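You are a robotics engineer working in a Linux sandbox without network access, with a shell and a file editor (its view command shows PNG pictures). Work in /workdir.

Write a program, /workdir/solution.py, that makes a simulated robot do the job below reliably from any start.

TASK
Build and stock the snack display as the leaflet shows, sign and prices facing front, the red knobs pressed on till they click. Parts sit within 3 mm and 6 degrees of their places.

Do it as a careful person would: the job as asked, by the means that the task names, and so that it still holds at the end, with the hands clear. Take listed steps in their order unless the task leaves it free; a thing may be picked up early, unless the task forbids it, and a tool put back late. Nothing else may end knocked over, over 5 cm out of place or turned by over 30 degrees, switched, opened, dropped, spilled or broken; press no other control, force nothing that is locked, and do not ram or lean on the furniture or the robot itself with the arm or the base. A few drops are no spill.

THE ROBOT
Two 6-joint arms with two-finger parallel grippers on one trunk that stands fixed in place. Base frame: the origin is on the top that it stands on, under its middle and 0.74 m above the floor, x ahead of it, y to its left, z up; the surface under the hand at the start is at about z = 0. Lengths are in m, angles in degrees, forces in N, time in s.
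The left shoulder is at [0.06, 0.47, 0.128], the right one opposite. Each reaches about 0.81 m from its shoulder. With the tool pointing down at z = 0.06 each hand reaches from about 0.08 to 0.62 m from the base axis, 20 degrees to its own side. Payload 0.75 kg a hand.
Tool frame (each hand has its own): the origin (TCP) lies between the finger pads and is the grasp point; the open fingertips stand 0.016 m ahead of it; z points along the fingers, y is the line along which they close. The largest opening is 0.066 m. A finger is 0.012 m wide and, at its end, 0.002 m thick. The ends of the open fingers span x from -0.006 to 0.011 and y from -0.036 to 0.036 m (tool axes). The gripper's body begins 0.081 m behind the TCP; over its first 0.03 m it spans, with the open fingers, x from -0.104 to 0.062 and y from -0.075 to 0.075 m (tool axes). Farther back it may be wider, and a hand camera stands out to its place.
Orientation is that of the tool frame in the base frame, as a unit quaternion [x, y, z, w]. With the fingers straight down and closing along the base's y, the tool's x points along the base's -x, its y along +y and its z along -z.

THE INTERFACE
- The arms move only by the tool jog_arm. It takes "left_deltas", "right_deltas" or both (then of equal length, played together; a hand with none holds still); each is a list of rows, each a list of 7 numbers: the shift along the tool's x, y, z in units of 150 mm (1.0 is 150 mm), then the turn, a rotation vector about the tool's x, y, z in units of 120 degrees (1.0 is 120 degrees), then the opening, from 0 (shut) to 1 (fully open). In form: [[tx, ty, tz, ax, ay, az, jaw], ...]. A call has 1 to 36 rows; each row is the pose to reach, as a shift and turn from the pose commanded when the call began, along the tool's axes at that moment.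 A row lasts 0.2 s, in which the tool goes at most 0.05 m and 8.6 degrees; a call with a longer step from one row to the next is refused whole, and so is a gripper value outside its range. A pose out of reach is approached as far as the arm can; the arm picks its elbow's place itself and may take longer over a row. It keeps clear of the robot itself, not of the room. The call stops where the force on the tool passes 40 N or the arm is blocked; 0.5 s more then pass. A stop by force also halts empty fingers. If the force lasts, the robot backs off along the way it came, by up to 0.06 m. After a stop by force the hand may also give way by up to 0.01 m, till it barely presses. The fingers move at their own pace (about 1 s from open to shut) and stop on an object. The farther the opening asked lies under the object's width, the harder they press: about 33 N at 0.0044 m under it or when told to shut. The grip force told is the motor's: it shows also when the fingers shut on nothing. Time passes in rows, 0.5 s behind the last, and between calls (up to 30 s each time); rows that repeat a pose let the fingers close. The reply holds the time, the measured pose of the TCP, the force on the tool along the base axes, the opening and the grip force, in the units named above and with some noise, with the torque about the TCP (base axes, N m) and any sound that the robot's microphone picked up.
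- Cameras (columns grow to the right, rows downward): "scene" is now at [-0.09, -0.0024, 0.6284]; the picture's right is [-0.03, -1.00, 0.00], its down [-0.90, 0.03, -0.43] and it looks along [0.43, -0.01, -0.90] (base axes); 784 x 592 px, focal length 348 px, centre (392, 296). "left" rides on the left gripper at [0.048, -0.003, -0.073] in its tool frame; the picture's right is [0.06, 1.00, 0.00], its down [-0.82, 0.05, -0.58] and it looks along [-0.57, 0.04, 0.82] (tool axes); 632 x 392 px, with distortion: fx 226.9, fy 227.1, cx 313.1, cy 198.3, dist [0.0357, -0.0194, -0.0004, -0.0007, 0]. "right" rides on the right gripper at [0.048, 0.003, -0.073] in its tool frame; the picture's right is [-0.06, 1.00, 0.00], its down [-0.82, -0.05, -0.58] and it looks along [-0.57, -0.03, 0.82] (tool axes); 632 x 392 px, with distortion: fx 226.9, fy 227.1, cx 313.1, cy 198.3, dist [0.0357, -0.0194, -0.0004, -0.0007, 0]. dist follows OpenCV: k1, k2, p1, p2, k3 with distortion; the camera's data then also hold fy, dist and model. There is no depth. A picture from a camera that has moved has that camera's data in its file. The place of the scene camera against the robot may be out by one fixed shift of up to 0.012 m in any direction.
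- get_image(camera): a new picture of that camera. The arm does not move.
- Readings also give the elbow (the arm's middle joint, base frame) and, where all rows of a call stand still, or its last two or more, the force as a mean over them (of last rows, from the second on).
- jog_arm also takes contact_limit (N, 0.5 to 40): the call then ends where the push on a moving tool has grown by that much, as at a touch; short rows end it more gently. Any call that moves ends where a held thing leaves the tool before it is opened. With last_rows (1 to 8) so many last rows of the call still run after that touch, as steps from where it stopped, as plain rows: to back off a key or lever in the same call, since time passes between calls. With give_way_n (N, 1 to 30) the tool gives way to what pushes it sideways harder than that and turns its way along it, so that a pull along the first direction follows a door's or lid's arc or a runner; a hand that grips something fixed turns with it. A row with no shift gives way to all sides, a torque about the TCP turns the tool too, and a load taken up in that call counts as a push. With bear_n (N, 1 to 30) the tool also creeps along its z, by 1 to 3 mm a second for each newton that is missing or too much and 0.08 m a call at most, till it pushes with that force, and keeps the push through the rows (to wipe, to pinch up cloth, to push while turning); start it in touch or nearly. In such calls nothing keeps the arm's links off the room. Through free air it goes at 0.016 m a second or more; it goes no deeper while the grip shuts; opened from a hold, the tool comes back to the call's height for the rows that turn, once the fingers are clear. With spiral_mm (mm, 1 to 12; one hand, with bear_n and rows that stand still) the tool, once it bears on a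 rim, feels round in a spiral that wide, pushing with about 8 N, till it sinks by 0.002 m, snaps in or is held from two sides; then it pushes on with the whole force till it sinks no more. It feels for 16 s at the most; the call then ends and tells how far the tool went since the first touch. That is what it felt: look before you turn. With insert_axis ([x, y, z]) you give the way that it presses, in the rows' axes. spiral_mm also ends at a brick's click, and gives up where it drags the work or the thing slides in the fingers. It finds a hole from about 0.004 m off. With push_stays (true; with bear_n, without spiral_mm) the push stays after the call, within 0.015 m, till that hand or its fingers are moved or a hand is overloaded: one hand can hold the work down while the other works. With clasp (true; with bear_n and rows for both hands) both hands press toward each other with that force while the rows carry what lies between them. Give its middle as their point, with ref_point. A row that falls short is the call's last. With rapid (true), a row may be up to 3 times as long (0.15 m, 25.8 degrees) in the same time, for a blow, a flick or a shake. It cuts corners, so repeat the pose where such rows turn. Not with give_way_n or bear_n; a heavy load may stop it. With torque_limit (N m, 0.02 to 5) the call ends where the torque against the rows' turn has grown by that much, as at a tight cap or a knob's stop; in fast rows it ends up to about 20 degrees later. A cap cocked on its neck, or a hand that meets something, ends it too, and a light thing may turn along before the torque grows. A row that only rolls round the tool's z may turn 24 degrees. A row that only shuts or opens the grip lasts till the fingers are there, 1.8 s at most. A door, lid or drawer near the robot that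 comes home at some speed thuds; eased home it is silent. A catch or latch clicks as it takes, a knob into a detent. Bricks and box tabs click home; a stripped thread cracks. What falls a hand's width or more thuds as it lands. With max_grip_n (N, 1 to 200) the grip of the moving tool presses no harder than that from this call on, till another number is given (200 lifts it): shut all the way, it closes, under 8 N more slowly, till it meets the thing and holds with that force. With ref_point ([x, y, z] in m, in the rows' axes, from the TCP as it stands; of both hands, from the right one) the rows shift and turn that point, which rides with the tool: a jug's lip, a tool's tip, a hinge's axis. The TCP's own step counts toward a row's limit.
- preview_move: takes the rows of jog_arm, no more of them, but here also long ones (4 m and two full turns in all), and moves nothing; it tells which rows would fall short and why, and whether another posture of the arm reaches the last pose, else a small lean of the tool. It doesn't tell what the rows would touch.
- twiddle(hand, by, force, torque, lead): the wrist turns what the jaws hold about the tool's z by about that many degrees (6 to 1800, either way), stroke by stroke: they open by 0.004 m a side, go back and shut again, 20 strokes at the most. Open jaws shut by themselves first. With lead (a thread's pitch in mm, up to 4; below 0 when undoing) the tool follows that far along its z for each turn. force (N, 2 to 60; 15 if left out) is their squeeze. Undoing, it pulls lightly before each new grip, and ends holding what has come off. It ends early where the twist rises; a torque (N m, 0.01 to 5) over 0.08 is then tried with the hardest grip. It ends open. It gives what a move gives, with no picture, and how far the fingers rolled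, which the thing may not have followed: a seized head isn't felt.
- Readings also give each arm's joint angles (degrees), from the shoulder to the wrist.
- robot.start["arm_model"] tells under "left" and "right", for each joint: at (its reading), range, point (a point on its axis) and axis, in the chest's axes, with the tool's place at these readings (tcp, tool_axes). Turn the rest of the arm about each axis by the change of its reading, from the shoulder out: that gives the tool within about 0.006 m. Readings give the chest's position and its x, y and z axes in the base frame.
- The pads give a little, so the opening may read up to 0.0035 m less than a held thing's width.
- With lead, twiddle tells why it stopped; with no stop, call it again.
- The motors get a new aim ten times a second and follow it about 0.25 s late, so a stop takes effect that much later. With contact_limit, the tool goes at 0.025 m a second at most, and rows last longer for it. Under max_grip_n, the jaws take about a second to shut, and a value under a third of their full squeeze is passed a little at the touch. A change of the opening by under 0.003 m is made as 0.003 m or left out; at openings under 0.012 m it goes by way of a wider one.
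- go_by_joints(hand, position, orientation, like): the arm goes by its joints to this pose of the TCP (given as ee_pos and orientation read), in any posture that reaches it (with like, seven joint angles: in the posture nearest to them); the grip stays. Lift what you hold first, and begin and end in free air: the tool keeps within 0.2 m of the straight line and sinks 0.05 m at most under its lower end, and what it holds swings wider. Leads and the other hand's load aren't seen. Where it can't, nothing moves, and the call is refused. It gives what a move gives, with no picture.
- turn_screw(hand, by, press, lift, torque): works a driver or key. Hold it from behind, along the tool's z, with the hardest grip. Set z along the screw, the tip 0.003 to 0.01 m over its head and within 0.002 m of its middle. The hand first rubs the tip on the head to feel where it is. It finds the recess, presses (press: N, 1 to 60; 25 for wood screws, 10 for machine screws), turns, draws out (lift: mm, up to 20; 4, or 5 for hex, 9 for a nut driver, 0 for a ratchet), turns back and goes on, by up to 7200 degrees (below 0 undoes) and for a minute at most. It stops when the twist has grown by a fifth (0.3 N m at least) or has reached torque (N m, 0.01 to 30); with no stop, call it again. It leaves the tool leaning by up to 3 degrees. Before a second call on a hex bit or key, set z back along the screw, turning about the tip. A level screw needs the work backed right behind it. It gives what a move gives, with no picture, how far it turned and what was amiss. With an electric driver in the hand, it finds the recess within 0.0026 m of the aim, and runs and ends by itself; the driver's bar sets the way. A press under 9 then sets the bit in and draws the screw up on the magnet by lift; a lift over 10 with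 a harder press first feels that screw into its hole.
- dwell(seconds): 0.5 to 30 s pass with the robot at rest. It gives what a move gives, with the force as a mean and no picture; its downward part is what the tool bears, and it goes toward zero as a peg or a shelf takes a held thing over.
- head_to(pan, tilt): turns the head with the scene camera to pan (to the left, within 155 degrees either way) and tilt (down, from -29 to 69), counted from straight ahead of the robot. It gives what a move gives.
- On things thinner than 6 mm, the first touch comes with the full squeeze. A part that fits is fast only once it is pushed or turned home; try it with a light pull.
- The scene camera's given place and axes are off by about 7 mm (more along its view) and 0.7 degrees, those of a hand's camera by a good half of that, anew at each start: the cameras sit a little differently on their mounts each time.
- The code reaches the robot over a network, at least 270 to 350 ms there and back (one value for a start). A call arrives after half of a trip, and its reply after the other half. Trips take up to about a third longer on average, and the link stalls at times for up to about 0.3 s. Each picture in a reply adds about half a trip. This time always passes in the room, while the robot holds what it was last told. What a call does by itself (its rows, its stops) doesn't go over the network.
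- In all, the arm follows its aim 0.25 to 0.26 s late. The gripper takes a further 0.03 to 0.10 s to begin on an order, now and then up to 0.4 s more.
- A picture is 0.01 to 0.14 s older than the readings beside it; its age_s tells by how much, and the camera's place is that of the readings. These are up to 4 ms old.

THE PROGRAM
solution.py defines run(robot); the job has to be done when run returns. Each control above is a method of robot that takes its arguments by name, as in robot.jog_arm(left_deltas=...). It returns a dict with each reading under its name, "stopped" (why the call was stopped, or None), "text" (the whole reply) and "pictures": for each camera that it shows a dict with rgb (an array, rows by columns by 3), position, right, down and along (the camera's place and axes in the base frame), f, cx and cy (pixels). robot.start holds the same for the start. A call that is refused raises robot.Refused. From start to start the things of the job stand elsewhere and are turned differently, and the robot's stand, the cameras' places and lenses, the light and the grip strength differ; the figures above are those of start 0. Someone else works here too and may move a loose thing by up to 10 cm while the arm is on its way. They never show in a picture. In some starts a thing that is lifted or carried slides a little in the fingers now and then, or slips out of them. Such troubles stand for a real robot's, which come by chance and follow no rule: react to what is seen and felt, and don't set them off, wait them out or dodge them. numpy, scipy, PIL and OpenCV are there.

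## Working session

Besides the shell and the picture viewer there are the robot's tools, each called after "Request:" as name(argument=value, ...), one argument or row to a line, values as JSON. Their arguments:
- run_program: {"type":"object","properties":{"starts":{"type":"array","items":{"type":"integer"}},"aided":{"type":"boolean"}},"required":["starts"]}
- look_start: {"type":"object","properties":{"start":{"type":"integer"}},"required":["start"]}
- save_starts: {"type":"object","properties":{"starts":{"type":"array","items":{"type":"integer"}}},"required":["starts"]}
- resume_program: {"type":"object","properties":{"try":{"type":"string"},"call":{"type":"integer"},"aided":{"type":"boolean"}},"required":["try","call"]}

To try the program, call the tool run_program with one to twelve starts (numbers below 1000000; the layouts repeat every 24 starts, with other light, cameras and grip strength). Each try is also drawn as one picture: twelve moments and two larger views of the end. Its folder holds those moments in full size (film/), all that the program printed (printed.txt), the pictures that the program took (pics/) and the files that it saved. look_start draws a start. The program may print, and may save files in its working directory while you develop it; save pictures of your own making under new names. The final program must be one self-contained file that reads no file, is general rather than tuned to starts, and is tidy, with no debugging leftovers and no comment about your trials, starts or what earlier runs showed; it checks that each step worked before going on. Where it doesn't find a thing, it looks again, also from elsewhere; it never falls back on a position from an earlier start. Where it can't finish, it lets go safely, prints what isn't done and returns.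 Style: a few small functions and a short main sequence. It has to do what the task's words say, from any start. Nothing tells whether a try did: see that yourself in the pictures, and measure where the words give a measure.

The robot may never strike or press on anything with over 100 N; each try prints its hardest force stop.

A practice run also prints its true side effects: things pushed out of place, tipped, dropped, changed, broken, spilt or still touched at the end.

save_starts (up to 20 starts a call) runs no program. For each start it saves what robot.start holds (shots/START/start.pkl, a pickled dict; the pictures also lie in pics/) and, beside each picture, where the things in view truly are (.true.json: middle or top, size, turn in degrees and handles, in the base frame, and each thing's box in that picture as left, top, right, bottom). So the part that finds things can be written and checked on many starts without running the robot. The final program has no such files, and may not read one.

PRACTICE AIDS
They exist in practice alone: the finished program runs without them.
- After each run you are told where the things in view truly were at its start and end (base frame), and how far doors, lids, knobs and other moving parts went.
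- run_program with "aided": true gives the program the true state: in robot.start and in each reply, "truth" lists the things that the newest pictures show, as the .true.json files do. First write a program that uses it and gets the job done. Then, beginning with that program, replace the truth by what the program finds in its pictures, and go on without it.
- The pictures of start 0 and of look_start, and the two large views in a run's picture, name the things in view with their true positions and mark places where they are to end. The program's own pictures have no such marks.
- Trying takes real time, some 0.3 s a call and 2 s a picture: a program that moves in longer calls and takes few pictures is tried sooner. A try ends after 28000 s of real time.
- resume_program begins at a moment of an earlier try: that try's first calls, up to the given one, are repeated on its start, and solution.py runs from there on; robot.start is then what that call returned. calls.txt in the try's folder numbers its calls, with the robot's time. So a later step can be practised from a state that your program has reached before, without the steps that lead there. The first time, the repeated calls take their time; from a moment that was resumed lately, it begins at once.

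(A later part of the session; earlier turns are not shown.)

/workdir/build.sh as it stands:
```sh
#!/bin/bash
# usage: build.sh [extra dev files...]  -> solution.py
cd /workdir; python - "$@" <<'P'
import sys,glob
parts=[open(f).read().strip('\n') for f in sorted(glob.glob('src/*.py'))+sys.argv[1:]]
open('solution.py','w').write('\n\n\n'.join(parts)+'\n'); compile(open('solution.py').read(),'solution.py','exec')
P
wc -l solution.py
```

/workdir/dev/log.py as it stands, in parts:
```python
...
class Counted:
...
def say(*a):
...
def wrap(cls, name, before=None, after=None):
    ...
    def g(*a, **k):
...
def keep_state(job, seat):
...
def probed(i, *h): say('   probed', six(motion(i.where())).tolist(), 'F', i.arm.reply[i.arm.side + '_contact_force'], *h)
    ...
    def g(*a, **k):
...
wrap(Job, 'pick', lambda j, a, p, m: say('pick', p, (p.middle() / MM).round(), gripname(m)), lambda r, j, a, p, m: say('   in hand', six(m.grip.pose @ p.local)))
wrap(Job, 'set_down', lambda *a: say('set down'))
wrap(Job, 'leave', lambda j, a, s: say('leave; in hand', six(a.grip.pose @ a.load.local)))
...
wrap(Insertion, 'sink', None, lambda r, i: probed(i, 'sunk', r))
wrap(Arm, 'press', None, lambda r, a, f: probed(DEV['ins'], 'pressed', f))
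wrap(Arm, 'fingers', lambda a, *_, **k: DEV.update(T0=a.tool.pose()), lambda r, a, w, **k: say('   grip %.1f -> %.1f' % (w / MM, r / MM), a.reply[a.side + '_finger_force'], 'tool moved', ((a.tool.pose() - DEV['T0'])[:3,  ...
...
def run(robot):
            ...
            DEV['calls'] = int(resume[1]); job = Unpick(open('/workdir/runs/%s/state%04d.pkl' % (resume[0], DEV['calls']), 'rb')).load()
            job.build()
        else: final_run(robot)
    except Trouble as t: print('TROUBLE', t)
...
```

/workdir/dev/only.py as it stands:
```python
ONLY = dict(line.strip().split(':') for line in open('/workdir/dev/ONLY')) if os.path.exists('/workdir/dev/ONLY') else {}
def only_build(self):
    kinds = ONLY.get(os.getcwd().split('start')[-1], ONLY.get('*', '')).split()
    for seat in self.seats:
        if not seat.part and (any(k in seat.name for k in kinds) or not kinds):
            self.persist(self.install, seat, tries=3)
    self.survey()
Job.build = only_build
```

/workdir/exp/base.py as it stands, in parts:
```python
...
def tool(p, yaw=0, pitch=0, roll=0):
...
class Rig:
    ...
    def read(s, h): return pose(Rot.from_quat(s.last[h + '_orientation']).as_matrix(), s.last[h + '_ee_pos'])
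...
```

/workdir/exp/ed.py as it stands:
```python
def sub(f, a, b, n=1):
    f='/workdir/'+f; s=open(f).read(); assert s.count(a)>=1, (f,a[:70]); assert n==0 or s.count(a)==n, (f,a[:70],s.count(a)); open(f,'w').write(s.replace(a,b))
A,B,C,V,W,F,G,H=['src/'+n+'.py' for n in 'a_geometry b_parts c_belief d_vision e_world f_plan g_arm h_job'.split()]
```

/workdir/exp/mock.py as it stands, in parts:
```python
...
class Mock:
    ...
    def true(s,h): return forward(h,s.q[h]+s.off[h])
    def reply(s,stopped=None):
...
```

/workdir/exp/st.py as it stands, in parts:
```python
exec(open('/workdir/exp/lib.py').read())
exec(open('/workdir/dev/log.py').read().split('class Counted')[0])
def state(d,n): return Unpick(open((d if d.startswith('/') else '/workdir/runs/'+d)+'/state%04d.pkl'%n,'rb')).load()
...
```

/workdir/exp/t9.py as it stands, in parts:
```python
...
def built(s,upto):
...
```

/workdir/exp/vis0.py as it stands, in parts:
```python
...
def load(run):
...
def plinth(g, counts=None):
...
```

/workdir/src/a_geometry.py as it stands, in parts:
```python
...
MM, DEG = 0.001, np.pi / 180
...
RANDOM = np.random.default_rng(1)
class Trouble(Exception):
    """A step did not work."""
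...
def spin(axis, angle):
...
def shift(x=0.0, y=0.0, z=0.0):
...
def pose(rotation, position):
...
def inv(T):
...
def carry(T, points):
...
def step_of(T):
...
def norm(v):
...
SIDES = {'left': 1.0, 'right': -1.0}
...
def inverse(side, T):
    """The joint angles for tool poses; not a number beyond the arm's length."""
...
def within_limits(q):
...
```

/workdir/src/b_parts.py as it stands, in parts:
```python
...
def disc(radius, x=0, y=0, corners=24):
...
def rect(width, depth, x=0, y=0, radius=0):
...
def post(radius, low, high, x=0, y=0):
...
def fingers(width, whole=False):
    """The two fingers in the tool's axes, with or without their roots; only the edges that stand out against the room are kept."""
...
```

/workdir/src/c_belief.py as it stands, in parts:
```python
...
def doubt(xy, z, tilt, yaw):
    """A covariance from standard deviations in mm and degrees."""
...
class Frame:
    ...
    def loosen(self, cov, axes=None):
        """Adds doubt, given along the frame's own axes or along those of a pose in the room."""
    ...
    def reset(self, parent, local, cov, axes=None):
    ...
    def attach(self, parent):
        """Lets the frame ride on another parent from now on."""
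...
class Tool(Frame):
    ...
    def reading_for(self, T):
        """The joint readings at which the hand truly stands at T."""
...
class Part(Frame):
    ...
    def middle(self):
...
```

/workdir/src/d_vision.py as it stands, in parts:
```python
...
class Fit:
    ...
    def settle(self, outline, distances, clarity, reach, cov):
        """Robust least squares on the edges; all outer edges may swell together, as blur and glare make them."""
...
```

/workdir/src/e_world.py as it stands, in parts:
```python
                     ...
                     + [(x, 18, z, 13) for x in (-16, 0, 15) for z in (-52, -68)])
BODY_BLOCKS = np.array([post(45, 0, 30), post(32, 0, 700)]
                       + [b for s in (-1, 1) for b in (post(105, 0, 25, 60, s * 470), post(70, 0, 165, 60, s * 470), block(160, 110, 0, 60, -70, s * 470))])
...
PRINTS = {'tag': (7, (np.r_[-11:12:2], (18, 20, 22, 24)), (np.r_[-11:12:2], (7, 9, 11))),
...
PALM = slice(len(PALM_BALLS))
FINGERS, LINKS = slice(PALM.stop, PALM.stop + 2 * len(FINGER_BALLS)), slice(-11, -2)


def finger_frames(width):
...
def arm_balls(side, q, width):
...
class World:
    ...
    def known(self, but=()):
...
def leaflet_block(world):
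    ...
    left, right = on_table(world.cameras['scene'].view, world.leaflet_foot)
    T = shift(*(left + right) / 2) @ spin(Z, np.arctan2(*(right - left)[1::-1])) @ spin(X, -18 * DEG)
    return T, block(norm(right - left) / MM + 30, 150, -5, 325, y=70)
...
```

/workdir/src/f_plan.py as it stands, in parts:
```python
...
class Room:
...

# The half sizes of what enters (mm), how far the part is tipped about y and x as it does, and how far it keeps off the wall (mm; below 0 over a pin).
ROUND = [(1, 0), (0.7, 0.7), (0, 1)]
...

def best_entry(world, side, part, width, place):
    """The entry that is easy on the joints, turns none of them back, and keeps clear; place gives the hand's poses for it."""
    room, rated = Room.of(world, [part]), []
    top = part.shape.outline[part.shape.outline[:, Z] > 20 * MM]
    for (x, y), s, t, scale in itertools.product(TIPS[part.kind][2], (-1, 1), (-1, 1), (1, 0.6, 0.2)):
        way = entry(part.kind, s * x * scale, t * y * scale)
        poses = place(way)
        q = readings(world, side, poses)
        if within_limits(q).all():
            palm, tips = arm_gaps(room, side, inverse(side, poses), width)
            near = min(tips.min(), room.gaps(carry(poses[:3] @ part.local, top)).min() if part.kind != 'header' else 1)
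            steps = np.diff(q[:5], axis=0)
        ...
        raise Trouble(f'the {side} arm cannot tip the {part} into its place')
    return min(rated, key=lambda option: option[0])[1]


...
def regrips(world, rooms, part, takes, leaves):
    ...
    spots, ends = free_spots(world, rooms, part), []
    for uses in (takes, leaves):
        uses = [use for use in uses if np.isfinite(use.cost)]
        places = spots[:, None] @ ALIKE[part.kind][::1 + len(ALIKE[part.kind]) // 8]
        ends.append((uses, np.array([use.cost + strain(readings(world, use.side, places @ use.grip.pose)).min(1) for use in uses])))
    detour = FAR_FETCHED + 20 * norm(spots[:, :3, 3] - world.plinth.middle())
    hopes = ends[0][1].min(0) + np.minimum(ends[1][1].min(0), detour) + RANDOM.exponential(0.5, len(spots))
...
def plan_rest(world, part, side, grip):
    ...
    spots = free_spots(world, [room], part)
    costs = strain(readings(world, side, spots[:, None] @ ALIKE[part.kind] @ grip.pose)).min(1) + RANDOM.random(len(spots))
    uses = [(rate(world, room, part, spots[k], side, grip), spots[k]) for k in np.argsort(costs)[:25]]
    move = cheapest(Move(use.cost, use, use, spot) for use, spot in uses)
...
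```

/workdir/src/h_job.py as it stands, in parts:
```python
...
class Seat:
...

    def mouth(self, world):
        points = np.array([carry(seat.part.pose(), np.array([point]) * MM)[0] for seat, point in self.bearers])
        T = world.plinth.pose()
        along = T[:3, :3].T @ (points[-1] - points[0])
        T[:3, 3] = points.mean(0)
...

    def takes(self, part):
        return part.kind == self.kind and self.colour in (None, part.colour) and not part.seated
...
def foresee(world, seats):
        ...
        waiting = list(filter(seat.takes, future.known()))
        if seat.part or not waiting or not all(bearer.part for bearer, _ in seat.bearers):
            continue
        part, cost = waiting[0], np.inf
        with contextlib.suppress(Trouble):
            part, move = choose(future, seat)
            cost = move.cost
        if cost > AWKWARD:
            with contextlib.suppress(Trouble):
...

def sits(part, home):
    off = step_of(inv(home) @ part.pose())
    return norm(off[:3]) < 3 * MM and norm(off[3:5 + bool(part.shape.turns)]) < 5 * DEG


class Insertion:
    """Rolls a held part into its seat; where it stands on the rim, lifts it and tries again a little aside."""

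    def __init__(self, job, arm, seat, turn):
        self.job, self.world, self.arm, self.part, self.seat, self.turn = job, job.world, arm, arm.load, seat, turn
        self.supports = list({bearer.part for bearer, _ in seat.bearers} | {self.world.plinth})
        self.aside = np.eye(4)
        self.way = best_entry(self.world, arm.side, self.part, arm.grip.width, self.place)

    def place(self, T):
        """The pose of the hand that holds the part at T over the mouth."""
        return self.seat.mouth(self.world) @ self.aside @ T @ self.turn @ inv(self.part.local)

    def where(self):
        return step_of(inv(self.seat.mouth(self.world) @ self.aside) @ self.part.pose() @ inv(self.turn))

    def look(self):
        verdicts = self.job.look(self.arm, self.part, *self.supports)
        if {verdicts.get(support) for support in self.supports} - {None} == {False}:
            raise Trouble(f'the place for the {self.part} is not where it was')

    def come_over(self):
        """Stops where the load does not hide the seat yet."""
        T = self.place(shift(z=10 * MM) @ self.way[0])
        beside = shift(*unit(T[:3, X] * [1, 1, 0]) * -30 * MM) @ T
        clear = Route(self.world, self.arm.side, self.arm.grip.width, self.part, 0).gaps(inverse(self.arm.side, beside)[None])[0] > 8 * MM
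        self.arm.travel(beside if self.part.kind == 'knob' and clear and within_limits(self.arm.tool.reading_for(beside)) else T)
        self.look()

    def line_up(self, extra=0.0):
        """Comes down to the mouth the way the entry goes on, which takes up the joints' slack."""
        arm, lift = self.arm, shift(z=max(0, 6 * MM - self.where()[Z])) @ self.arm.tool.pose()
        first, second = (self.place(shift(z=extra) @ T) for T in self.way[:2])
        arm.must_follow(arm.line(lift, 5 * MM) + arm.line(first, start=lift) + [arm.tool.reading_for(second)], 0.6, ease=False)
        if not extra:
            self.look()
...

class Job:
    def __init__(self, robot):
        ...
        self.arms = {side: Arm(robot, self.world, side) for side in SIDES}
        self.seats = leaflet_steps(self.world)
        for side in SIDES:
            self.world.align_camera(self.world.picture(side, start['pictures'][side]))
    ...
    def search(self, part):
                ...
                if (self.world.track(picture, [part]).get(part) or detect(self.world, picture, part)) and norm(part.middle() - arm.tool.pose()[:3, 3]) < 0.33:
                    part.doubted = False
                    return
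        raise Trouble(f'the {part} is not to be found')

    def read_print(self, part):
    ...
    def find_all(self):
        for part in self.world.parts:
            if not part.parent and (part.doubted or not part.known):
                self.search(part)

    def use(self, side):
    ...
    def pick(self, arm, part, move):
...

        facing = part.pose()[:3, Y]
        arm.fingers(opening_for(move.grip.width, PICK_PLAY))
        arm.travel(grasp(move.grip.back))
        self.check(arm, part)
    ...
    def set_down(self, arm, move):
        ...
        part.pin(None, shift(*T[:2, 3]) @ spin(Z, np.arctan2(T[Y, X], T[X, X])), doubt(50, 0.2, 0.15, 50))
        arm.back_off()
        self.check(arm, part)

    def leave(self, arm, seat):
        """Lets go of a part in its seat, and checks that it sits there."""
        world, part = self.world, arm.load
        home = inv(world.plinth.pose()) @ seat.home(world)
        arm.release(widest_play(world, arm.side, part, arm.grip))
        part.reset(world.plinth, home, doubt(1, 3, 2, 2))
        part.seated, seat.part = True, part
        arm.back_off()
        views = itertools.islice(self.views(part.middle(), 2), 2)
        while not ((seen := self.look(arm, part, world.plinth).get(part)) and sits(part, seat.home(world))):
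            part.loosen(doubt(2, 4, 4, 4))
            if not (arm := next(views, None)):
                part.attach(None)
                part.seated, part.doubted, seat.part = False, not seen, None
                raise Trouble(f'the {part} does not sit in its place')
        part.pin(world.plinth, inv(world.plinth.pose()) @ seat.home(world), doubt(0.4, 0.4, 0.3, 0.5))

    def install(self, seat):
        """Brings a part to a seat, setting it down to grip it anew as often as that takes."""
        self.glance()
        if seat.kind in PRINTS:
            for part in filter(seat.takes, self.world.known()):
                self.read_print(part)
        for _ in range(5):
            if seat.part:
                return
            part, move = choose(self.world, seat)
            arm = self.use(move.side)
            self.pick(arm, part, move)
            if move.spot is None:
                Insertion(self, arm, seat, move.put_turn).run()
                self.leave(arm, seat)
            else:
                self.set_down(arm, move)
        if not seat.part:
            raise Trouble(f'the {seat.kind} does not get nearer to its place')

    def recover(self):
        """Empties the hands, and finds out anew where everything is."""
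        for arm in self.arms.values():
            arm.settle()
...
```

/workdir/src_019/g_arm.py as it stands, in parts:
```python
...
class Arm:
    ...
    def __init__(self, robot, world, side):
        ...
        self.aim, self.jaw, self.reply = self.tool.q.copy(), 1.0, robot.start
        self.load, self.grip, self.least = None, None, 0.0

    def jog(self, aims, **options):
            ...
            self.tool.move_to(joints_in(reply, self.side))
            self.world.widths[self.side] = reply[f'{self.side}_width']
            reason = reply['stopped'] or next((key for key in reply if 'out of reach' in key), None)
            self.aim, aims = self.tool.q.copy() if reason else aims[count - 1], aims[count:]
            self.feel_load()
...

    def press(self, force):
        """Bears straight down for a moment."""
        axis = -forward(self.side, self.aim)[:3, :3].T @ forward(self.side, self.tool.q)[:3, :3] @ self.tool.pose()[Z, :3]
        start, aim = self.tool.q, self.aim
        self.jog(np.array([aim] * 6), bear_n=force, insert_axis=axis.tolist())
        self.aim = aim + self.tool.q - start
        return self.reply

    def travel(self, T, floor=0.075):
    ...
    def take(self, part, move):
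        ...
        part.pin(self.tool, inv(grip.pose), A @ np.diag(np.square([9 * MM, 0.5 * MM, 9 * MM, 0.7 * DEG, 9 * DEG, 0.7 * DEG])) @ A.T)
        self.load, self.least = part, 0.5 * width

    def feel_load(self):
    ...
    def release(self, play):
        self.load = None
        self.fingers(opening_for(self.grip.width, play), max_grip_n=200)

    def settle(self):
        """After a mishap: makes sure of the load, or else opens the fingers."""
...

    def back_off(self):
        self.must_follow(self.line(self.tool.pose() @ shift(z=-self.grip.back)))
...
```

```bash
cd /workdir && cat exp/mklay.py | cut -c1-250 | tail -12; sed -i 's/spin(X, -18 \* DEG)/spin(X, -23 * DEG)/' src/e_world.py; OMP_NUM_THREADS=1 python exp/t9.py; cat /tmp/p1.txt | tail -1; python -c "
import json
d=json.load(open('/workdir/shots/4/pics/000_scene.true.json')); print([t for t in (d if isinstance(d,list) else d['things']) if 'leaf' in str(t)][:1])"
```

```text
        c=[(i,t) for i,t in enumerate(T) if kind_of(t['name'])==(a.kind,a.colour) and i not in used]
        if c:
            i,t=c[0]; used.add(i); out.append(shift(*t['centre'][:2])@spin(Z,t['yaw']*DEG))
        elif a.known and a.mark>0.45: out.append(shift(*a.pose()[:2,3])@spin(Z,np.arctan2(a.pose()[1,0],a.pose()[0,0])))
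        else: out.append(None); print(s,a,'missing')
    for k,a in enumerate(w.parts):
        a.known=out[k] is not None
        if a.known: a.local=out[k]
    for k,a in enumerate(w.parts):
        if out[k] is None: out[k]=a.local=free_spots(w,Room.of(w),a)[20]; a.known=True
    L[s]=dict(poses=out,leaf=on_table(p,foot) if foot is not None else np.array([[.48,-.12,0],[.5,-.55,0]]))
pickle.dump(L,open('/workdir/exp/layouts.pkl','wb'))
4 [0.32 0.01] [0.4  0.02 0.01]
left 36 [-0. 38.] -5 over [ -20.  -18.  -24. -164.  -34. -112.] palm [ 5. 22. 18.] tips [ 5.4 14.1 14. ]
right 36 [-0. 38.] -5 over [ -18.   -8.   -3. -164.  -24. -113.] palm [5. 9. 9.] tips [ 5.4 14.1 14. ]
left 36 [-0. 38.] -10 over [ -18.  -21.  -30. -159.  -40. -109.] palm [ 7. 16. 18.] tips [-0.2  6.6  8.4]
right 36 [-0. 38.] -10 over [ -17.  -13.  -14. -160.  -33. -111.] palm [3. 8. 7.] tips [-0.2  6.6  8.4]
left 36 [-0. 33.] -10 over [ -18.  -21.  -30. -159.  -41. -109.] palm [ 2. 14. 17.] tips [-0.6  5.   7. ]
15 [ 0.44 -0.01] [ 0.5  -0.09  0.01]
right 36 [-0. 38.] 0 over [ -34.   -9.   -4. -168.  -22.  -37.] palm [ 7. 19. 17.] tips [10.  19.3 18.8]
right 36 [-0. 38.] 5 over [ -35.  -15.  -17. -164.  -31.  -39.] palm [ 6. 15. 14.] tips [ 9.9 22.9 18.7]
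right 36 [ 0. 38.] -10 over [ -36.  -18.  -23. -160.  -38. -115.] palm [ 6. 14. 13.] tips [ 8.8 25.4 23.6]
right 36 [ 0. 33.] -10 over [ -36.  -17.  -24. -160.  -39. -115.] palm [ 4. 13. 12.] tips [ 3.8 23.9 21.7]
right 36 [-0. 37.] 10 over [ -37.  -18.  -25. -160.  -39.  -41.] palm [ 4. 14. 12.] tips [ 9.9 24.8 18.8]
13 yaw 171 86s regrips 5 STAGE header L6@0,40/-30(6); STAGE riser L28@-2,32/-50(5); STAGE pink bag R52@0,49/-40(5); STAGE pink bag R52@0,75/30(5); STAGE green tag R36@0,31/-40(8); STAGE blue tag R14@-1,33/10(11); bag R52@0,76/0(7); tag R36@0,32/30(56) R36@0,32/30(56) R36@0,32/30(55) R36@0,32/30(56)
[]
```

```bash
cd /workdir && cat > exp/t10.py <<'P'
exec(open('/workdir/exp/t9.py').read().split("if __name__")[0])
import sys
def top(w,name,extra=()):
    im=np.full((800,1300,3),235,'u1'); px=lambda P:np.c_[650-P[:,1]*1000,720-P[:,0]*1000].astype('i4')
    for b in BODY_BLOCKS: cv2.polylines(im,[px(rect(2*b[3],2*b[4],b[0],b[1],b[6]))],True,(90,90,90),1)
    for a in w.known():
        col={'black':(120,120,120),'yellow':(20,185,225),'white':(255,255,255),'pink':(120,75,215),'green':(50,150,50),'blue':(175,85,35),'red':(20,20,200),'tan':(100,170,205)}[a.colour]
        for h in a.shape.hulls: cv2.fillConvexPoly(im,cv2.convexHull(px(carry(a.pose(),h))),col)
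    cv2.polylines(im,[px(on_table(w.cameras['scene'].view,w.leaflet_foot))],False,(0,0,0),3)
    for P,c in extra:
        for u in px(P): cv2.circle(im,tuple(u),2,c,-1)
    cv2.imwrite('/workdir/v/'+name,cv2.resize(im,None,fx=.7,fy=.7,interpolation=cv2.INTER_AREA))
if __name__=='__main__':
    w,a,seat=built(int(sys.argv[1]),'left mast'); g=free_table(w,.01); ex=[]
    ok={}
    for side in SIDES:
        T=shift(*g.T)[:,None]@spin(Z,np.arange(0,360,30)*DEG)
        ok[side]=np.any([np.isfinite(strain(inverse(side,T@gr.pose))).any(1) for gr in GRIPS['tag'][:13]],0)
    top(w,'a.jpg',[(g[ok['left']&ok['right']],(0,0,255))])
P
OMP_NUM_THREADS=1 python exp/t10.py 13
```

```text
(no output)
```

View /workdir/v/a.jpg

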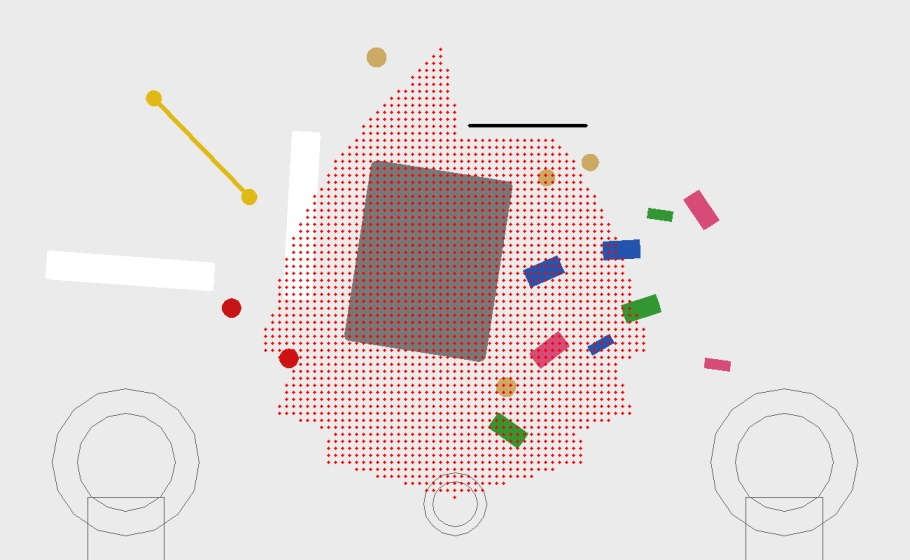

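```bash
cd /workdir && cat > exp/t11.py <<'P'
exec(open('/workdir/exp/t10.py').read().split("if __name__=='__main__':\n    w,a")[0])
def nm(g): G=g.pose; return '%d@%d/%d h%d'%(g.width/MM+.5,round(G[2,3]/MM),round(np.arctan2(G[2,0],-G[2,2])/DEG),round(np.arctan2(G[1,1],G[0,1])/DEG))
for n in ('pink tag','green tag','blue tag'):
    w,a,seat=built(13,n); room=Room.of(w,[a]); print(n,seat.home(w)[:3,3].round(3))
    ls=[rate(w,room,a,seat.home(w),s,g,20*MM,PUT_PLAY) for s in SIDES for g in GRIPS['tag']]
    print([(u.side[0],nm(u.grip),round(float(u.cost),1)) for u in sorted(ls,key=lambda u:u.cost)[:9] if u.cost<99])
    for _ in range(3):
        m=plan_move(w,a,seat.home(w),20*MM); print(m.side,nm(m.grip),m.cost,m.spot if m.spot is None else m.spot[:2,3])
P
OMP_NUM_THREADS=1 python exp/t11.py
```

```text
pink tag [0.42 0.11 0.01]
[('l', '36@30/40 h0', 0.3), ('l', '36@31/30 h0', 0.3), ('l', '36@37/15 h0', 0.3), ('l', '36@38/-15 h180', 0.4), ('l', '36@32/20 h0', 0.5), ('l', '36@37/10 h0', 0.6), ('l', '36@33/-20 h180', 0.8), ('l', '36@38/5 h0', 1.0), ('l', '36@33/-30 h180', 1.0)]
right 36@31/30 h180 55.676719065498105 [ 0.32 -0.09]
right 36@31/30 h180 55.97216615832819 [ 0.36 -0.11]
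right 36@31/30 h180 55.77466601776265 [ 0.35 -0.1 ]
green tag [0.36 0.12 0.01]
[('l', '36@30/40 h0', 0.3), ('l', '36@31/30 h0', 0.3), ('l', '36@37/15 h0', 0.3), ('l', '36@38/-15 h180', 0.4), ('l', '36@32/20 h0', 0.5), ('l', '36@37/10 h0', 0.6), ('l', '36@33/-20 h180', 0.9), ('l', '36@38/5 h0', 1.0), ('l', '36@33/-30 h180', 1.1)]
right 14@33/-30 h90 8.482970498683635 [0.13 0.02]
right 36@32/20 h180 56.034741003438086 [ 0.39 -0.1 ]
right 36@33/10 h180 56.086344136643675 [ 0.32 -0.13]
blue tag [0.29 0.13 0.01]
[('l', '36@31/30 h0', 0.3), ('l', '36@30/40 h0', 0.3), ('l', '36@37/15 h0', 0.4), ('l', '36@38/-15 h180', 0.4), ('l', '36@32/20 h0', 0.5), ('l', '36@37/10 h0', 0.6), ('l', '36@33/-20 h180', 0.9), ('l', '36@38/5 h0', 1.0), ('l', '36@33/-30 h180', 1.1)]
right 14@32/-50 h90 8.8966983671361 [0.12 0.01]
right 14@32/-50 h90 9.534943336331066 [0.13 0.01]
right 14@32/20 h-90 7.43034380445739 [ 0.12 -0.01]
```

```bash
cd /workdir && python - <<'P'
exec(open('/workdir/exp/ed.py').read())
sub(F,'''    for uses in (takes, leaves):
        uses = [use for use in uses if np.isfinite(use.cost)]
        places = spots[:, None] @ ALIKE[part.kind][::1 + len(ALIKE[part.kind]) // 8]
        ends.append((uses, np.array([use.cost + strain(readings(world, use.side, places @ use.grip.pose)).min(1) for use in uses])))
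''','''    for room, uses in zip(rooms, (takes, leaves)):
        uses = sorted((use for use in uses if np.isfinite(use.cost)), key=lambda use: use.cost)[:60]
        ends.append((uses, np.array([use.cost + guess(world, room, part, spots, use.side, use.grip) for use in uses])))
''')
sub(F,'''# The half sizes of what enters''','''def guess(world, room, part, places, side, grip):
    """Roughly what rate would find at each of many places; a few balls stand for the arm."""
    q = readings(world, side, places[:, None] @ ALIKE[part.kind][::1 + len(ALIKE[part.kind]) // 8] @ grip.pose)
    costs = strain(q) + 0.3 * RANDOM.random(q.shape[:-1])
    q, costs = q[np.arange(len(q)), costs.argmin(1)], costs.min(1)
    if (reached := np.isfinite(costs)).any():
        middles, radii = arm_balls(side, q[reached], grip.width)
        gaps = np.minimum(room.gaps(middles[:, COARSE]), middles[:, COARSE, Z]) - radii[COARSE]
        costs[reached] += 3 * np.exp(-gaps.min(1).clip(-25 * MM) / (10 * MM))
    return costs


# The half sizes of what enters''')
sub(F,"    costs = strain(readings(world, side, spots[:, None] @ ALIKE[part.kind] @ grip.pose)).min(1) + RANDOM.random(len(spots))\n","    costs = guess(world, room, part, spots, side, grip) + RANDOM.random(len(spots))\n")
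sub(W,"slice(-11, -2)\n","slice(-11, -2)\nCOARSE = [0, 5, 9, 11, 13, 14, -6, -8, -10]\n")
P
export OMP_NUM_THREADS=1; python exp/t11.py | grep -v "^\["; (python exp/plan.py 13 0 1 2 3 4 5 6 7 8 9 10 > /tmp/p1.txt 2>&1 &) ; (python exp/plan.py 11 12 14 15 16 17 18 19 20 21 22 23 > /tmp/p2.txt 2>&1 &)
```

```text
pink tag [0.42 0.11 0.01]
right 14@32/-50 h90 8.208340488514416 [ 0.09 -0.02]
right 14@32/-40 h90 7.6706620823070875 [ 0.09 -0.05]
right 14@32/-40 h90 6.885809045903702 [0.09 0.  ]
green tag [0.36 0.12 0.01]
right 14@32/-40 h90 5.82518851863209 [0.08 0.01]
right 14@32/-50 h90 6.4701091095513155 [0.08 0.03]
right 14@31/30 h-90 5.936540240117603 [ 0.09 -0.03]
blue tag [0.29 0.13 0.01]
right 14@33/-30 h90 6.5270206558812305 [ 0.11 -0.04]
right 14@32/-40 h90 5.877669423380398 [0.09 0.  ]
right 14@32/-40 h90 6.547275646854745 [0.09 0.01]
```

```bash
cd /workdir && python - <<'P'
exec(open('/workdir/exp/ed.py').read())
sub(W,"post(32, 0, 700)","post(38, 0, 700)")
# arm
sub(G,"        self.load, self.grip, self.least = None, None, 0.0\n","        self.load, self.grip, self.least, self.clicked = None, None, 0.0, False\n")
sub(G,"            self.world.widths[self.side] = reply[f'{self.side}_width']\n","            self.world.widths[self.side] = reply[f'{self.side}_width']\n            self.clicked |= 'snap' in str(reply.get('heard'))\n")
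sub(G,'''    def press(self, force):
        """Bears straight down for a moment."""''','''    def press(self, force, rows=6):
        """Bears straight down for a moment."""''')
sub(G,'''        self.jog(np.array([aim] * 6), bear_n=force, insert_axis=axis.tolist())
        self.aim = aim + self.tool.q - start
        return self.reply
''','''        self.jog(np.array([aim] * rows), bear_n=force, insert_axis=axis.tolist())
        self.aim = aim + self.tool.q - start
''')
sub(G,"        self.load, self.least = part, 0.5 * width\n","        self.load, self.least, self.clicked = part, 0.5 * width, False\n")
sub(G,'''        self.fingers(opening_for(self.grip.width, play), max_grip_n=200)
''','''        self.fingers(opening_for(self.grip.width, play), max_grip_n=200)
        self.aim = self.aim.clip(self.tool.q - 1.2 * self.SLACK, self.tool.q + 1.2 * self.SLACK)
''')
# entries
sub(F,'''def best_entry(world, side, part, width, place):
    """The entry that is easy on the joints, turns none of them back, and keeps clear; place gives the hand's poses for it."""''','''def best_entries(world, side, part, width, place):
    """Entries that are easy on the joints, turn none of them back, and keep clear; place gives the hand's poses for them."""''')
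sub(F,'''    for (x, y), s, t, scale in itertools.product(TIPS[part.kind][2], (-1, 1), (-1, 1), (1, 0.6, 0.2)):
        way = entry(part.kind, s * x * scale, t * y * scale)
''','''    tips = sorted({(s * x, t * y) for x, y in TIPS[part.kind][2] for s in (-1, 1) for t in (-1, 1)})
    for (x, y), scale in itertools.product(tips, (1, 0.6, 0.2)):
        way = entry(part.kind, x * scale, y * scale)
''')
sub(F,'''            palm, tips = arm_gaps(room, side, inverse(side, poses), width)
            near = min(tips.min(), room''','''            palm, pads = arm_gaps(room, side, inverse(side, poses), width)
            near = min(pads.min(), room''')
sub(F,'''    return min(rated, key=lambda option: option[0])[1]
''','''    rated.sort(key=lambda option: option[0])
    return [way for cost, way in rated[:4] if cost < rated[0][0] + 1.5]
''')
s=open('/workdir/'+H).read()
a,b=s.index('def sits(part, home):'),s.index('class Job:')
s=s[:a]+'''def sits(part, home):
    """A seat holds a part from all sides, so what tells most is whether it has gone down."""
    off, tilt = carry(inv(home), part.middle()[None])[0] - part.shape.middle, step_of(inv(home) @ part.pose())[3:]
    return -8 * MM < off[Z] < 4 * MM and norm(off[:2]) < 5 * MM and norm(tilt[:2 + bool(part.shape.turns)]) < 8 * DEG


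class Insertion:
    """Rolls a held part into its seat; where it stands on the rim, lifts it and tries again a little aside, or from another side."""

    def __init__(self, job, arm, seat, turn):
        self.job, self.world, self.arm, self.part, self.seat, self.turn = job, job.world, arm, arm.load, seat, turn
        self.supports = list(dict.fromkeys([self.world.plinth] + [bearer.part for bearer, _ in seat.bearers]))
        self.aside = np.eye(4)
        self.ways = best_entries(self.world, arm.side, self.part, arm.grip.width, self.place)
        self.way = self.ways[0]

    def place(self, T):
        """The pose of the hand that holds the part at T over the mouth."""
        return self.seat.mouth(self.world) @ self.aside @ T @ self.turn @ inv(self.part.local)

    def where(self):
        return step_of(inv(self.seat.mouth(self.world) @ self.aside) @ self.part.pose() @ inv(self.turn))

    def look(self):
        verdicts = self.job.look(self.arm, self.part, *self.supports)
        if {verdicts.get(support) for support in self.supports} - {None} == {False} and self.where()[Z] > 0:
            raise Trouble(f'the place for the {self.part} is not where it was')

    def come_over(self):
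        """Stops nearby, where the load and the fingers hide least of the seat."""
        arm, world, T = self.arm, self.world, self.place(shift(z=10 * MM) @ self.way[0])
        route, best = Route(world, arm.side, arm.grip.width, self.part, 0), (-1, T)
        for offset in [np.zeros(3)] + [np.r_[at, z] * MM for z in (5, 35) for radius in (22, 45) for at in disc(radius, corners=8)]:
            poses = shift(*np.outer([1, 0.6, 0.3], offset).T) @ T
            if within_limits(readings(world, arm.side, poses)).all() and np.all(route.gaps(inverse(arm.side, poses)) > [15 * MM, 10 * MM, 6 * MM]):
                sight = np.sqrt(world.sight(arm.side, poses[0], self.supports, self.seat.points())).sum() / (1 + 4 * norm(offset))
                best = max(best, (sight, poses[0]), key=lambda option: option[0])
        arm.travel(best[1])
        self.look()

    def line_up(self, extra=0.0):
        """Comes down to the mouth the way the entry goes on, which takes up the joints' slack."""
        arm, lift = self.arm, shift(z=max(0, 6 * MM + extra - self.where()[Z])) @ self.arm.tool.pose()
        first, second = (self.place(shift(z=extra) @ T) for T in self.way[:2])
        arm.must_follow(arm.line(lift, 5 * MM) + arm.line(first, start=lift) + [arm.tool.reading_for(second)], 0.6, ease=False)
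        if not extra:
            self.look()
        return norm(self.where()[:3] - self.way[1, :3, 3]) < 2.2 * MM

    def roll_in(self):
        for k, station in enumerate(self.way[2:], 2):
            if self.arm.step(self.place(station), free=k == 2) or self.where()[Z] > max(station[Z, 3] + 5 * MM, -1.5 * MM):
                return False
        self.look()
        return self.where()[Z] < -3 * MM and norm(self.where()[3:5]) < (2 if self.part.kind in ('header', 'shelf') else 7) * DEG

    def sink(self):
        self.aside = np.eye(4)
        self.arm.follow(self.arm.line(self.place(shift(z=-self.seat.depth - MM))), 0.7, ease=False, free=False, contact_limit=25)
        return self.where()[Z] < -0.55 * self.seat.depth - 0.4 * max(0, self.seat.depth - 20 * MM)

    def click(self):
        """Presses harder and harder till the click is heard, and eases off."""
        for force in (14, 20, 26, 32):
            if not self.arm.clicked:
                self.arm.press(force)
        self.arm.press(1, 20)
        if not self.arm.clicked:
            self.look()
        return self.arm.clicked or self.where()[Z] < -9 * MM

    def run(self):
        self.come_over()
        for attempt in range(8):
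            if attempt % 2 == 0:
                self.way = self.ways[attempt // 2 % len(self.ways)]
                self.line_up(8 * MM)
            self.aside = shift(*RANDOM.normal(0, 0.25 * MM * min(attempt, 5), 3) * [1, 1, 0.6])
            any(self.line_up() for _ in range(3))
            hooked = self.roll_in()
            if (hooked or self.arm.clicked) and self.click() if self.part.kind == 'knob' else hooked and self.sink():
                return
        raise Trouble(f'the {self.part} does not go in')


'''+s[b:]
open('/workdir/'+H,'w').write(s)
sub(H,'''    def mouth(self, world):
        points = np.array([carry(seat.part.pose(), np.array([point]) * MM)[0] for seat, point in self.bearers])
        T = world.plinth.pose()
''','''    def points(self):
        return np.array([carry(seat.part.pose(), np.array([point]) * MM)[0] for seat, point in self.bearers])

    def mouth(self, world):
        points, T = self.points(), world.plinth.pose()
''')
sub(H,'''    def takes(self, part):''','''    def ready(self):
        return not self.part and all(seat.part for seat, _ in self.bearers)

    def takes(self, part):''')
sub(H,"        if seat.part or not waiting or not all(bearer.part for bearer, _ in seat.bearers):\n","        if not (waiting and seat.ready()):\n")
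sub(H,'''        facing = part.pose()[:3, Y]
''','''        facing = part.pose()[:3, Y]
        part.tried[arm.side, move.grip] += 1
''')
sub(H,'''        arm.back_off()
        self.check(arm, part)

    def leave''','''        arm.back_off()
        self.check(arm, part)

    def shift_part(self, part, move):
        arm = self.use(move.side)
        self.pick(arm, part, move)
        self.set_down(arm, move)
        part.tried[arm.side, move.grip] -= 1

    def leave''')
s=open('/workdir/'+H).read()
a,b=s.index('    def leave(self, arm, seat):'),len(s)
s=s[:a]+'''    def leave(self, arm, seat):
        """Lets go of a part in its seat, and checks that it sits there; a knob's click is proof of that."""
        world, part = self.world, arm.load
        arm.release(widest_play(world, arm.side, part, arm.grip))
        part.reset(world.plinth, inv(world.plinth.pose()) @ seat.home(world), doubt(0.4, 0.4, 0.3, 0.5))
        part.seated, seat.part = True, part
        arm.back_off()
        if not (arm.clicked and part.kind == 'knob'):
            self.verify(arm, seat)

    def verify(self, arm, seat):
        """Looks at a seat, from up to three sides; a part that does not sit there counts as loose again."""
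        world, part, verdicts = self.world, seat.part, []
        for arm in itertools.chain([arm], itertools.islice(self.views(part.middle(), 2), 2)):
            part.loosen(doubt(1, 6, 2, 2))
            verdicts.append(self.look(arm, part, world.plinth).get(part))
            if verdicts[-1] and sits(part, seat.home(world)):
                break
        else:
            if set(verdicts) != {None}:
                part.attach(None)
                part.seated, part.doubted, seat.part = False, not verdicts[-1], None
                raise Trouble(f'the {part} does not sit in its place')
        part.reset(world.plinth, inv(world.plinth.pose()) @ seat.home(world), doubt(0.4, 0.4, 0.3, 0.5))

    def prepare(self):
        """Moves those parts beforehand that the display would be in the way of."""
        for part in self.world.loose():
            if part.kind in PRINTS:
                self.read_print(part)
        for _ in range(8):
            if not (early := foresee(self.world, self.seats)):
                return
            self.shift_part(*early)
            self.glance()

    def install(self, seat):
        """Brings a part to a seat, setting it down to grip it anew as often as that takes."""
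        self.glance()
        if not any(map(seat.takes, self.world.known())):
            self.search(next(filter(seat.takes, self.world.parts)))
        for _ in range(5):
            if seat.kind in PRINTS:
                self.read_print(next(filter(seat.takes, self.world.known())))
            part, move = choose(self.world, seat)
            if move.spot is None:
                arm = self.use(move.side)
                self.pick(arm, part, move)
                Insertion(self, arm, seat, move.put_turn).run()
                return self.leave(arm, seat)
            self.shift_part(part, move)
        raise Trouble(f'the {seat.kind} does not get nearer to its place')

    def recover(self):
        """Empties the hands, and finds out anew where everything is."""
        for arm in self.arms.values():
            arm.settle()
        self.glance()
        self.survey()
        for arm in self.arms.values():
            if arm.load:
                self.set_down(arm, plan_rest(self.world, arm.load, arm.side, arm.grip))
        self.find_all()

    def persist(self, step, *arguments, tries=6, done=lambda: False):
        """Tries a step till it works, and tells whether it did."""
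        for attempt in range(tries):
            try:
                if self.upset:
                    self.recover()
                    self.upset = False
                if not done():
                    step(*arguments)
                return True
            except (Trouble, self.robot.Refused, ValueError, ArithmeticError) as trouble:
                print(f'Trouble: {trouble}')
                self.upset = True
        return False

    def build(self):
        for seat in 2 * self.seats:
            if seat.ready():
                self.persist(self.install, seat, tries=5, done=lambda: seat.part)

    def finish(self):
        """Leaves the hands empty and clear, and tells what is not done."""
        if not self.persist(self.survey, tries=3):
            for arm in self.arms.values():
                with contextlib.suppress(Trouble, self.robot.Refused):
                    arm.let_down()
        missing = [seat.name for seat in self.seats if not seat.part]
        print('Not in place: ' + ', '.join(missing) if missing else 'The display is built and stocked.')


def run(robot):
    job = Job(robot)
    if job.persist(job.begin):
        job.persist(job.prepare, tries=3)
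        job.build()
    job.finish()
'''
open('/workdir/'+H,'w').write(s)
sub(H,"        self.seats = leaflet_steps(self.world)\n","        self.seats, self.upset = leaflet_steps(self.world), False\n")
sub(H,'''                    part.doubted = False
                    return
        raise Trouble''','''                    part.doubted = False
                    return
        part.known = part.doubted = False
        raise Trouble''')
sub(H,'''            if not part.parent and (part.doubted or not part.known):
                self.search(part)
''','''            if not part.parent and (part.doubted or not (part.known or self.upset)):
                self.search(part)
''')
sub(G,'''    def back_off(self):''','''    def let_down(self):
        """The last resort: lowers the load till it stands on something, lets go, and draws back."""
        if self.load:
            drop = carry(self.load.pose(), self.load.shape.corners)[:, Z].min()
            self.follow(self.line(shift(z=-drop) @ self.tool.pose()), 0.5, ease=False, free=False, contact_limit=15)
            self.release(PICK_PLAY)
            self.back_off()

    def back_off(self):''')
sub('dev/log.py',"wrap(Arm, 'press', None, lambda r, a, f:","wrap(Arm, 'press', None, lambda r, a, f, *_:")
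sub('dev/log.py',"            job.build()\n","            job.build(); job.finish()\n")
sub('dev/log.py',"wrap(Job, 'set_down'","wrap(Job, 'prepare', lambda j: (keep_state(j, Seat('prepare', '', [], 0)), say('   leaflet', None if j.world.leaflet_foot is None else on_table(j.world.cameras['scene'].view, j.world.leaflet_foot)[:, :2].ravel())))\nwrap(Insertion, 'come_over', None, lambda r, i: probed(i, 'came over'))\nwrap(Job, 'set_down'")
P
sed -i 's/self.persist(self.install, seat, tries=3)/self.persist(self.install, seat, tries=3, done=lambda: seat.part)/; /self.survey()/d' dev/only.py; cat /tmp/p1.txt /tmp/p2.txt
```

```text
13 yaw 171 43s regrips 6 STAGE riser L28@-1,33/-30(4)
0 yaw -87 18s regrips 2 
11 yaw -179 39s regrips 7 
12 yaw -19 28s regrips 3 
```

```bash
cd /workdir && python - <<'P'
exec(open('/workdir/exp/ed.py').read())
sub(H,'''        for seat in 2 * self.seats:
            if seat.ready():
                self.persist(self.install, seat, tries=5, done=lambda: seat.part)
''','''        for seat in self.seats:
            if not self.persist(self.install, seat, tries=8):
                return
''')
sub(H,"tries=6, done=lambda: False):","tries=4):")
sub(H,"        for attempt in range(tries):\n            try:\n                if self.upset:","        for _ in range(tries):\n            try:\n                if self.upset:")
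sub(H,"                if not done():\n                    step(*arguments)\n","                step(*arguments)\n")
sub(H,'''        self.glance()
        if not any(map(seat.takes''','''        if seat.part:
            return
        self.glance()
        if not any(map(seat.takes''')
sub(H,"                return self.leave(arm, seat)\n","                self.leave(arm, seat)\n                return\n")
sub(H,'''                self.search(part)

    def use''','''                with contextlib.suppress(Trouble):
                    self.search(part)

    def use''')
sub(H,"        job.persist(job.prepare, tries=3)\n","        job.persist(job.prepare)\n")
sub(H,"self.persist(self.survey, tries=3)","self.persist(self.survey)")
sub('dev/only.py',", done=lambda: seat.part","")
P
./build.sh dev/log.py; export OMP_NUM_THREADS=1; timeout 560 python exp/mock.py 8 2>&1 | tail -20; cat /tmp/p1.txt /tmp/p2.txt
```

```text
1992 solution.py
Trouble: the pink tag is not where it was
Trouble: the place for the blue bag is not where it was
The display is built and stocked.
MOCK sim 956 s, 370 calls, 168 pictures, cpu 275 s
header[-2.2, 78.2, 151.0] shelf[-0.3, 25.6, 62.0] shelf[-0.6, -36.2, 22.0] bag[-66.2, 26.0, 70.0] bag[-66.0, -35.2, 30.0] bag[0.7, 26.0, 70.0] bag[0.2, -35.0, 30.0] bag[66.8, 27.9, 70.0] bag[64.4, -35.5, 30.0] tag[-64.5, -82.9, 10.0] tag[1.2, -81.4, 10.0] tag[66.3, -82.7, 10.0] knob[97.8, 79.4, 208.0] knob[-96.5, 79.0, 208.0] mast[97.9, 79.3, 10.0] mast[-97.2, 78.7, 10.0] riser[106.9, 25.3, 22.0] riser[-108.1, 23.6, 22.0]
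13 yaw 171 43s regrips 6 STAGE riser L28@-1,33/-30(4)
0 yaw -87 18s regrips 2 
1 yaw -89 16s regrips 0 
2 yaw -4 55s regrips 3 she L13@33,28/10(9)
3 yaw -100 46s regrips 2 
4 yaw 91 41s regrips 3 tag R14@-6,30/-50(11) R36@0,38/-5(7)
5 yaw -80 45s regrips 4 
6 yaw -88 44s regrips 2 
11 yaw -179 39s regrips 7 
12 yaw -19 28s regrips 3 
14 yaw -96 18s regrips 1 
15 yaw 0 23s regrips 1 
16 yaw -89 36s regrips 0 mas !!no hand can bring the mast to its place; mas !!no hand can bring the mast to its place; hea !!no hand can bring the header to its place; kno !!no hand can bring the knob to its place; kno !!no hand can bring the knob to its place; ris !!no hand can bring the riser to its place; ris !!no hand can bring the riser to its place; she !!no hand can bring the shelf to its place; bag !!no hand can take the green bag
17 yaw -85 57s regrips 2 STAGE pink bag L26@-3,37/-40(5)
18 yaw -90 33s regrips 1 
19 yaw -90 34s regrips 1 
20 yaw 86 56s regrips 4 
```

```bash
cd /workdir && export OMP_NUM_THREADS=1; grep -B4 "TROUBLE" /tmp/mock/log.txt | cut -c1-230; python -c "
import pickle,numpy as np
np.set_printoptions(precision=2,suppress=True)
L=pickle.load(open('exp/layouts.pkl','rb'))
for s in L: print(s,L[s]['leaf'][:,:2].ravel(),end=' | ')"; python exp/t10.py 16
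```

```text
  22   55.2 ===== prepare
  22   55.2    leaflet [ 0.48 -0.07  0.48 -0.49]
  24   62.4    vote header 0.21
  24   62.4    look pink_tag:NO(e0.30 p0.76 s2 n78 d4.4/1.3)
  24   62.4 TROUBLE in prepare : the pink tag is not where it was
--
 337  613.9    look blue_bag:ok(e0.82 p1.00 s1 n273 d0.1/0.3)
 337  613.9    in hand [-0.   0.2  1.1  0.1  0.2  0.1]
 337  613.9 insert [ 4.5  4.5 11.6 16.5 -7.5  0. ]
 339  619.9    look plinth:unseen shelf:NO(e0.34 p0.94 s0 n227 d0.4/0.3) blue_bag:ok(e0.85 p1.00 s0 n273 d0.1/0.1)
 339  619.9 TROUBLE in come_over : the place for the blue bag is not where it was
0 [ 0.48 -0.17  0.47 -0.38] | 1 [ 0.52 -0.08  0.52 -0.2 ] | 2 [ 0.53 -0.14  0.53 -0.43] | 3 [ 0.53 -0.02  0.53 -0.14] | 4 [ 0.46 -0.02  0.46 -0.44] | 5 [ 0.4  -0.26  0.4  -0.61] | 6 [ 0.47 -0.22  0.45 -0.52] | 7 [ 0.53 -0.04  0.53 -0.11] | 8 [ 0.49 -0.07  0.49 -0.49] | 9 [ 0.51 -0.02  0.51 -0.11] | 10 [ 0.5  -0.07  0.51 -0.24] | 11 [ 0.54 -0.04  0.54 -0.12] | 12 [ 0.53 -0.08  0.52 -0.51] | 13 [ 0.54 -0.02  0.54 -0.19] | 14 [ 0.51 -0.1   0.52 -0.27] | 15 [ 0.54 -0.13  0.54 -0.19] | 16 [ 0.39  0.08  0.39 -0.18] | 17 [ 0.52 -0.03  0.51 -0.22] | 18 [ 0.52 -0.    0.52 -0.17] | 19 [ 0.53 -0.01  0.53 -0.19] | 20 [ 0.53 -0.03  0.52 -0.19] | 21 [ 0.53  0.01  0.53 -0.05] | 22 [ 0.51 -0.17  0.51 -0.37] | 23 [ 0.53  0.01  0.52 -0.12] | 
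```

View /workdir/shots/16/pics/000_scene.png

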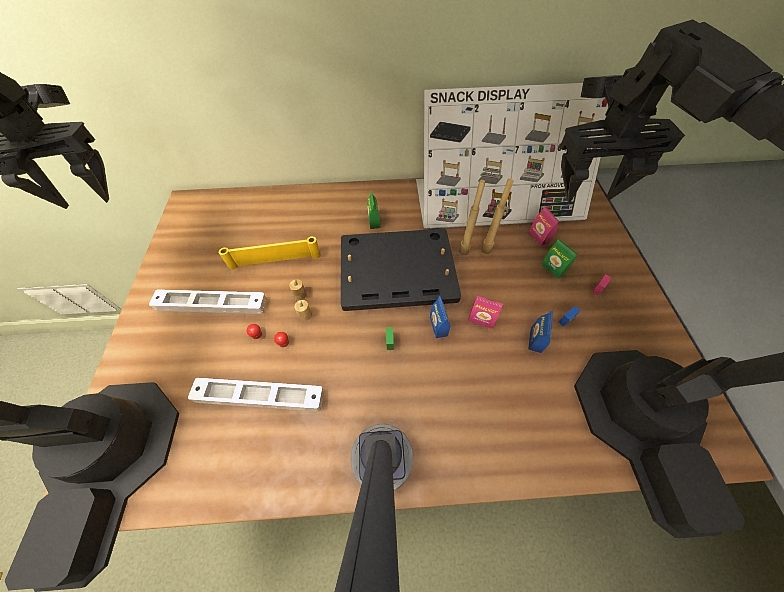

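```bash
cd /workdir && export OMP_NUM_THREADS=1; cat > exp/t12.py <<'P'
import glob,cv2,numpy as np
ims=[]
for d in ('019_start0','019_start2','019_start3','019_start6','019_start7','019_start9'):
    f=[f for f in sorted(glob.glob(f'/workdir/runs/{d}/pics/*scene.png')) if '/000_' not in f][0]
    ims.append(cv2.imread(f)[40:330,290:784])
cv2.imwrite('/workdir/v/a.jpg',np.vstack([np.hstack(ims[:3]),np.hstack(ims[3:])]))
P
python exp/t12.py; cat exp/lib.py | tail -18
```

```text
def readpose(r,h): return pose(Rotation.from_quat(r[h+'_orientation']),r[h+'_ee_pos'])
def loadpic(f): return dict(json.load(open(f[:-4]+'.json')),rgb=cv2.imread(f)[:,:,::-1].copy())
def truth_of(s):
    T={}
    for c in ('scene','left','right'):
        for t in json.load(open(f'/workdir/shots/{s%24}/pics/000_{c}.true.json'))['things']: T[(t['name'],tuple(t['centre']))]=t
    return list(T.values())
def overlay(w,p,parts=None,k=1):
    im=cv2.resize(np.clip(p.rgb[:,:,::-1],0,255).astype('u1'),None,fx=k,fy=k,interpolation=cv2.INTER_CUBIC)
    for a in parts or w.known():
        for u in Outline(p,a.shape,inv(p.camera.pose())@a.pose(),w.screens(p,a)).pixels: cv2.circle(im,tuple(np.round((u+.5)*k-.5).astype(int)),0 if k<3 else 1,(255,255,0) if a.colour!='white' else (255,0,0),-1)
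    return im
def looks(run):
    L=json.load(open(f'/workdir/runs/{run}/log.json')); F=[f for f in sorted(glob.glob(f'/workdir/runs/{run}/pics/*.png')) if '/000_' not in f]
    return list(zip([e for e in L if e['kind']=='look'],F))
def world_of(s):
    st=pickle.load(open(f'/workdir/shots/{s}/start.pkl','rb')); return World({h:inverse(h,readpose(st,h)) for h in SIDES},st['pictures']),st
def mount(c): x=step_of(inv(c.nominal)@c.local); return np.r_[x[:3]/MM,x[3:]/DEG].round(1)
```

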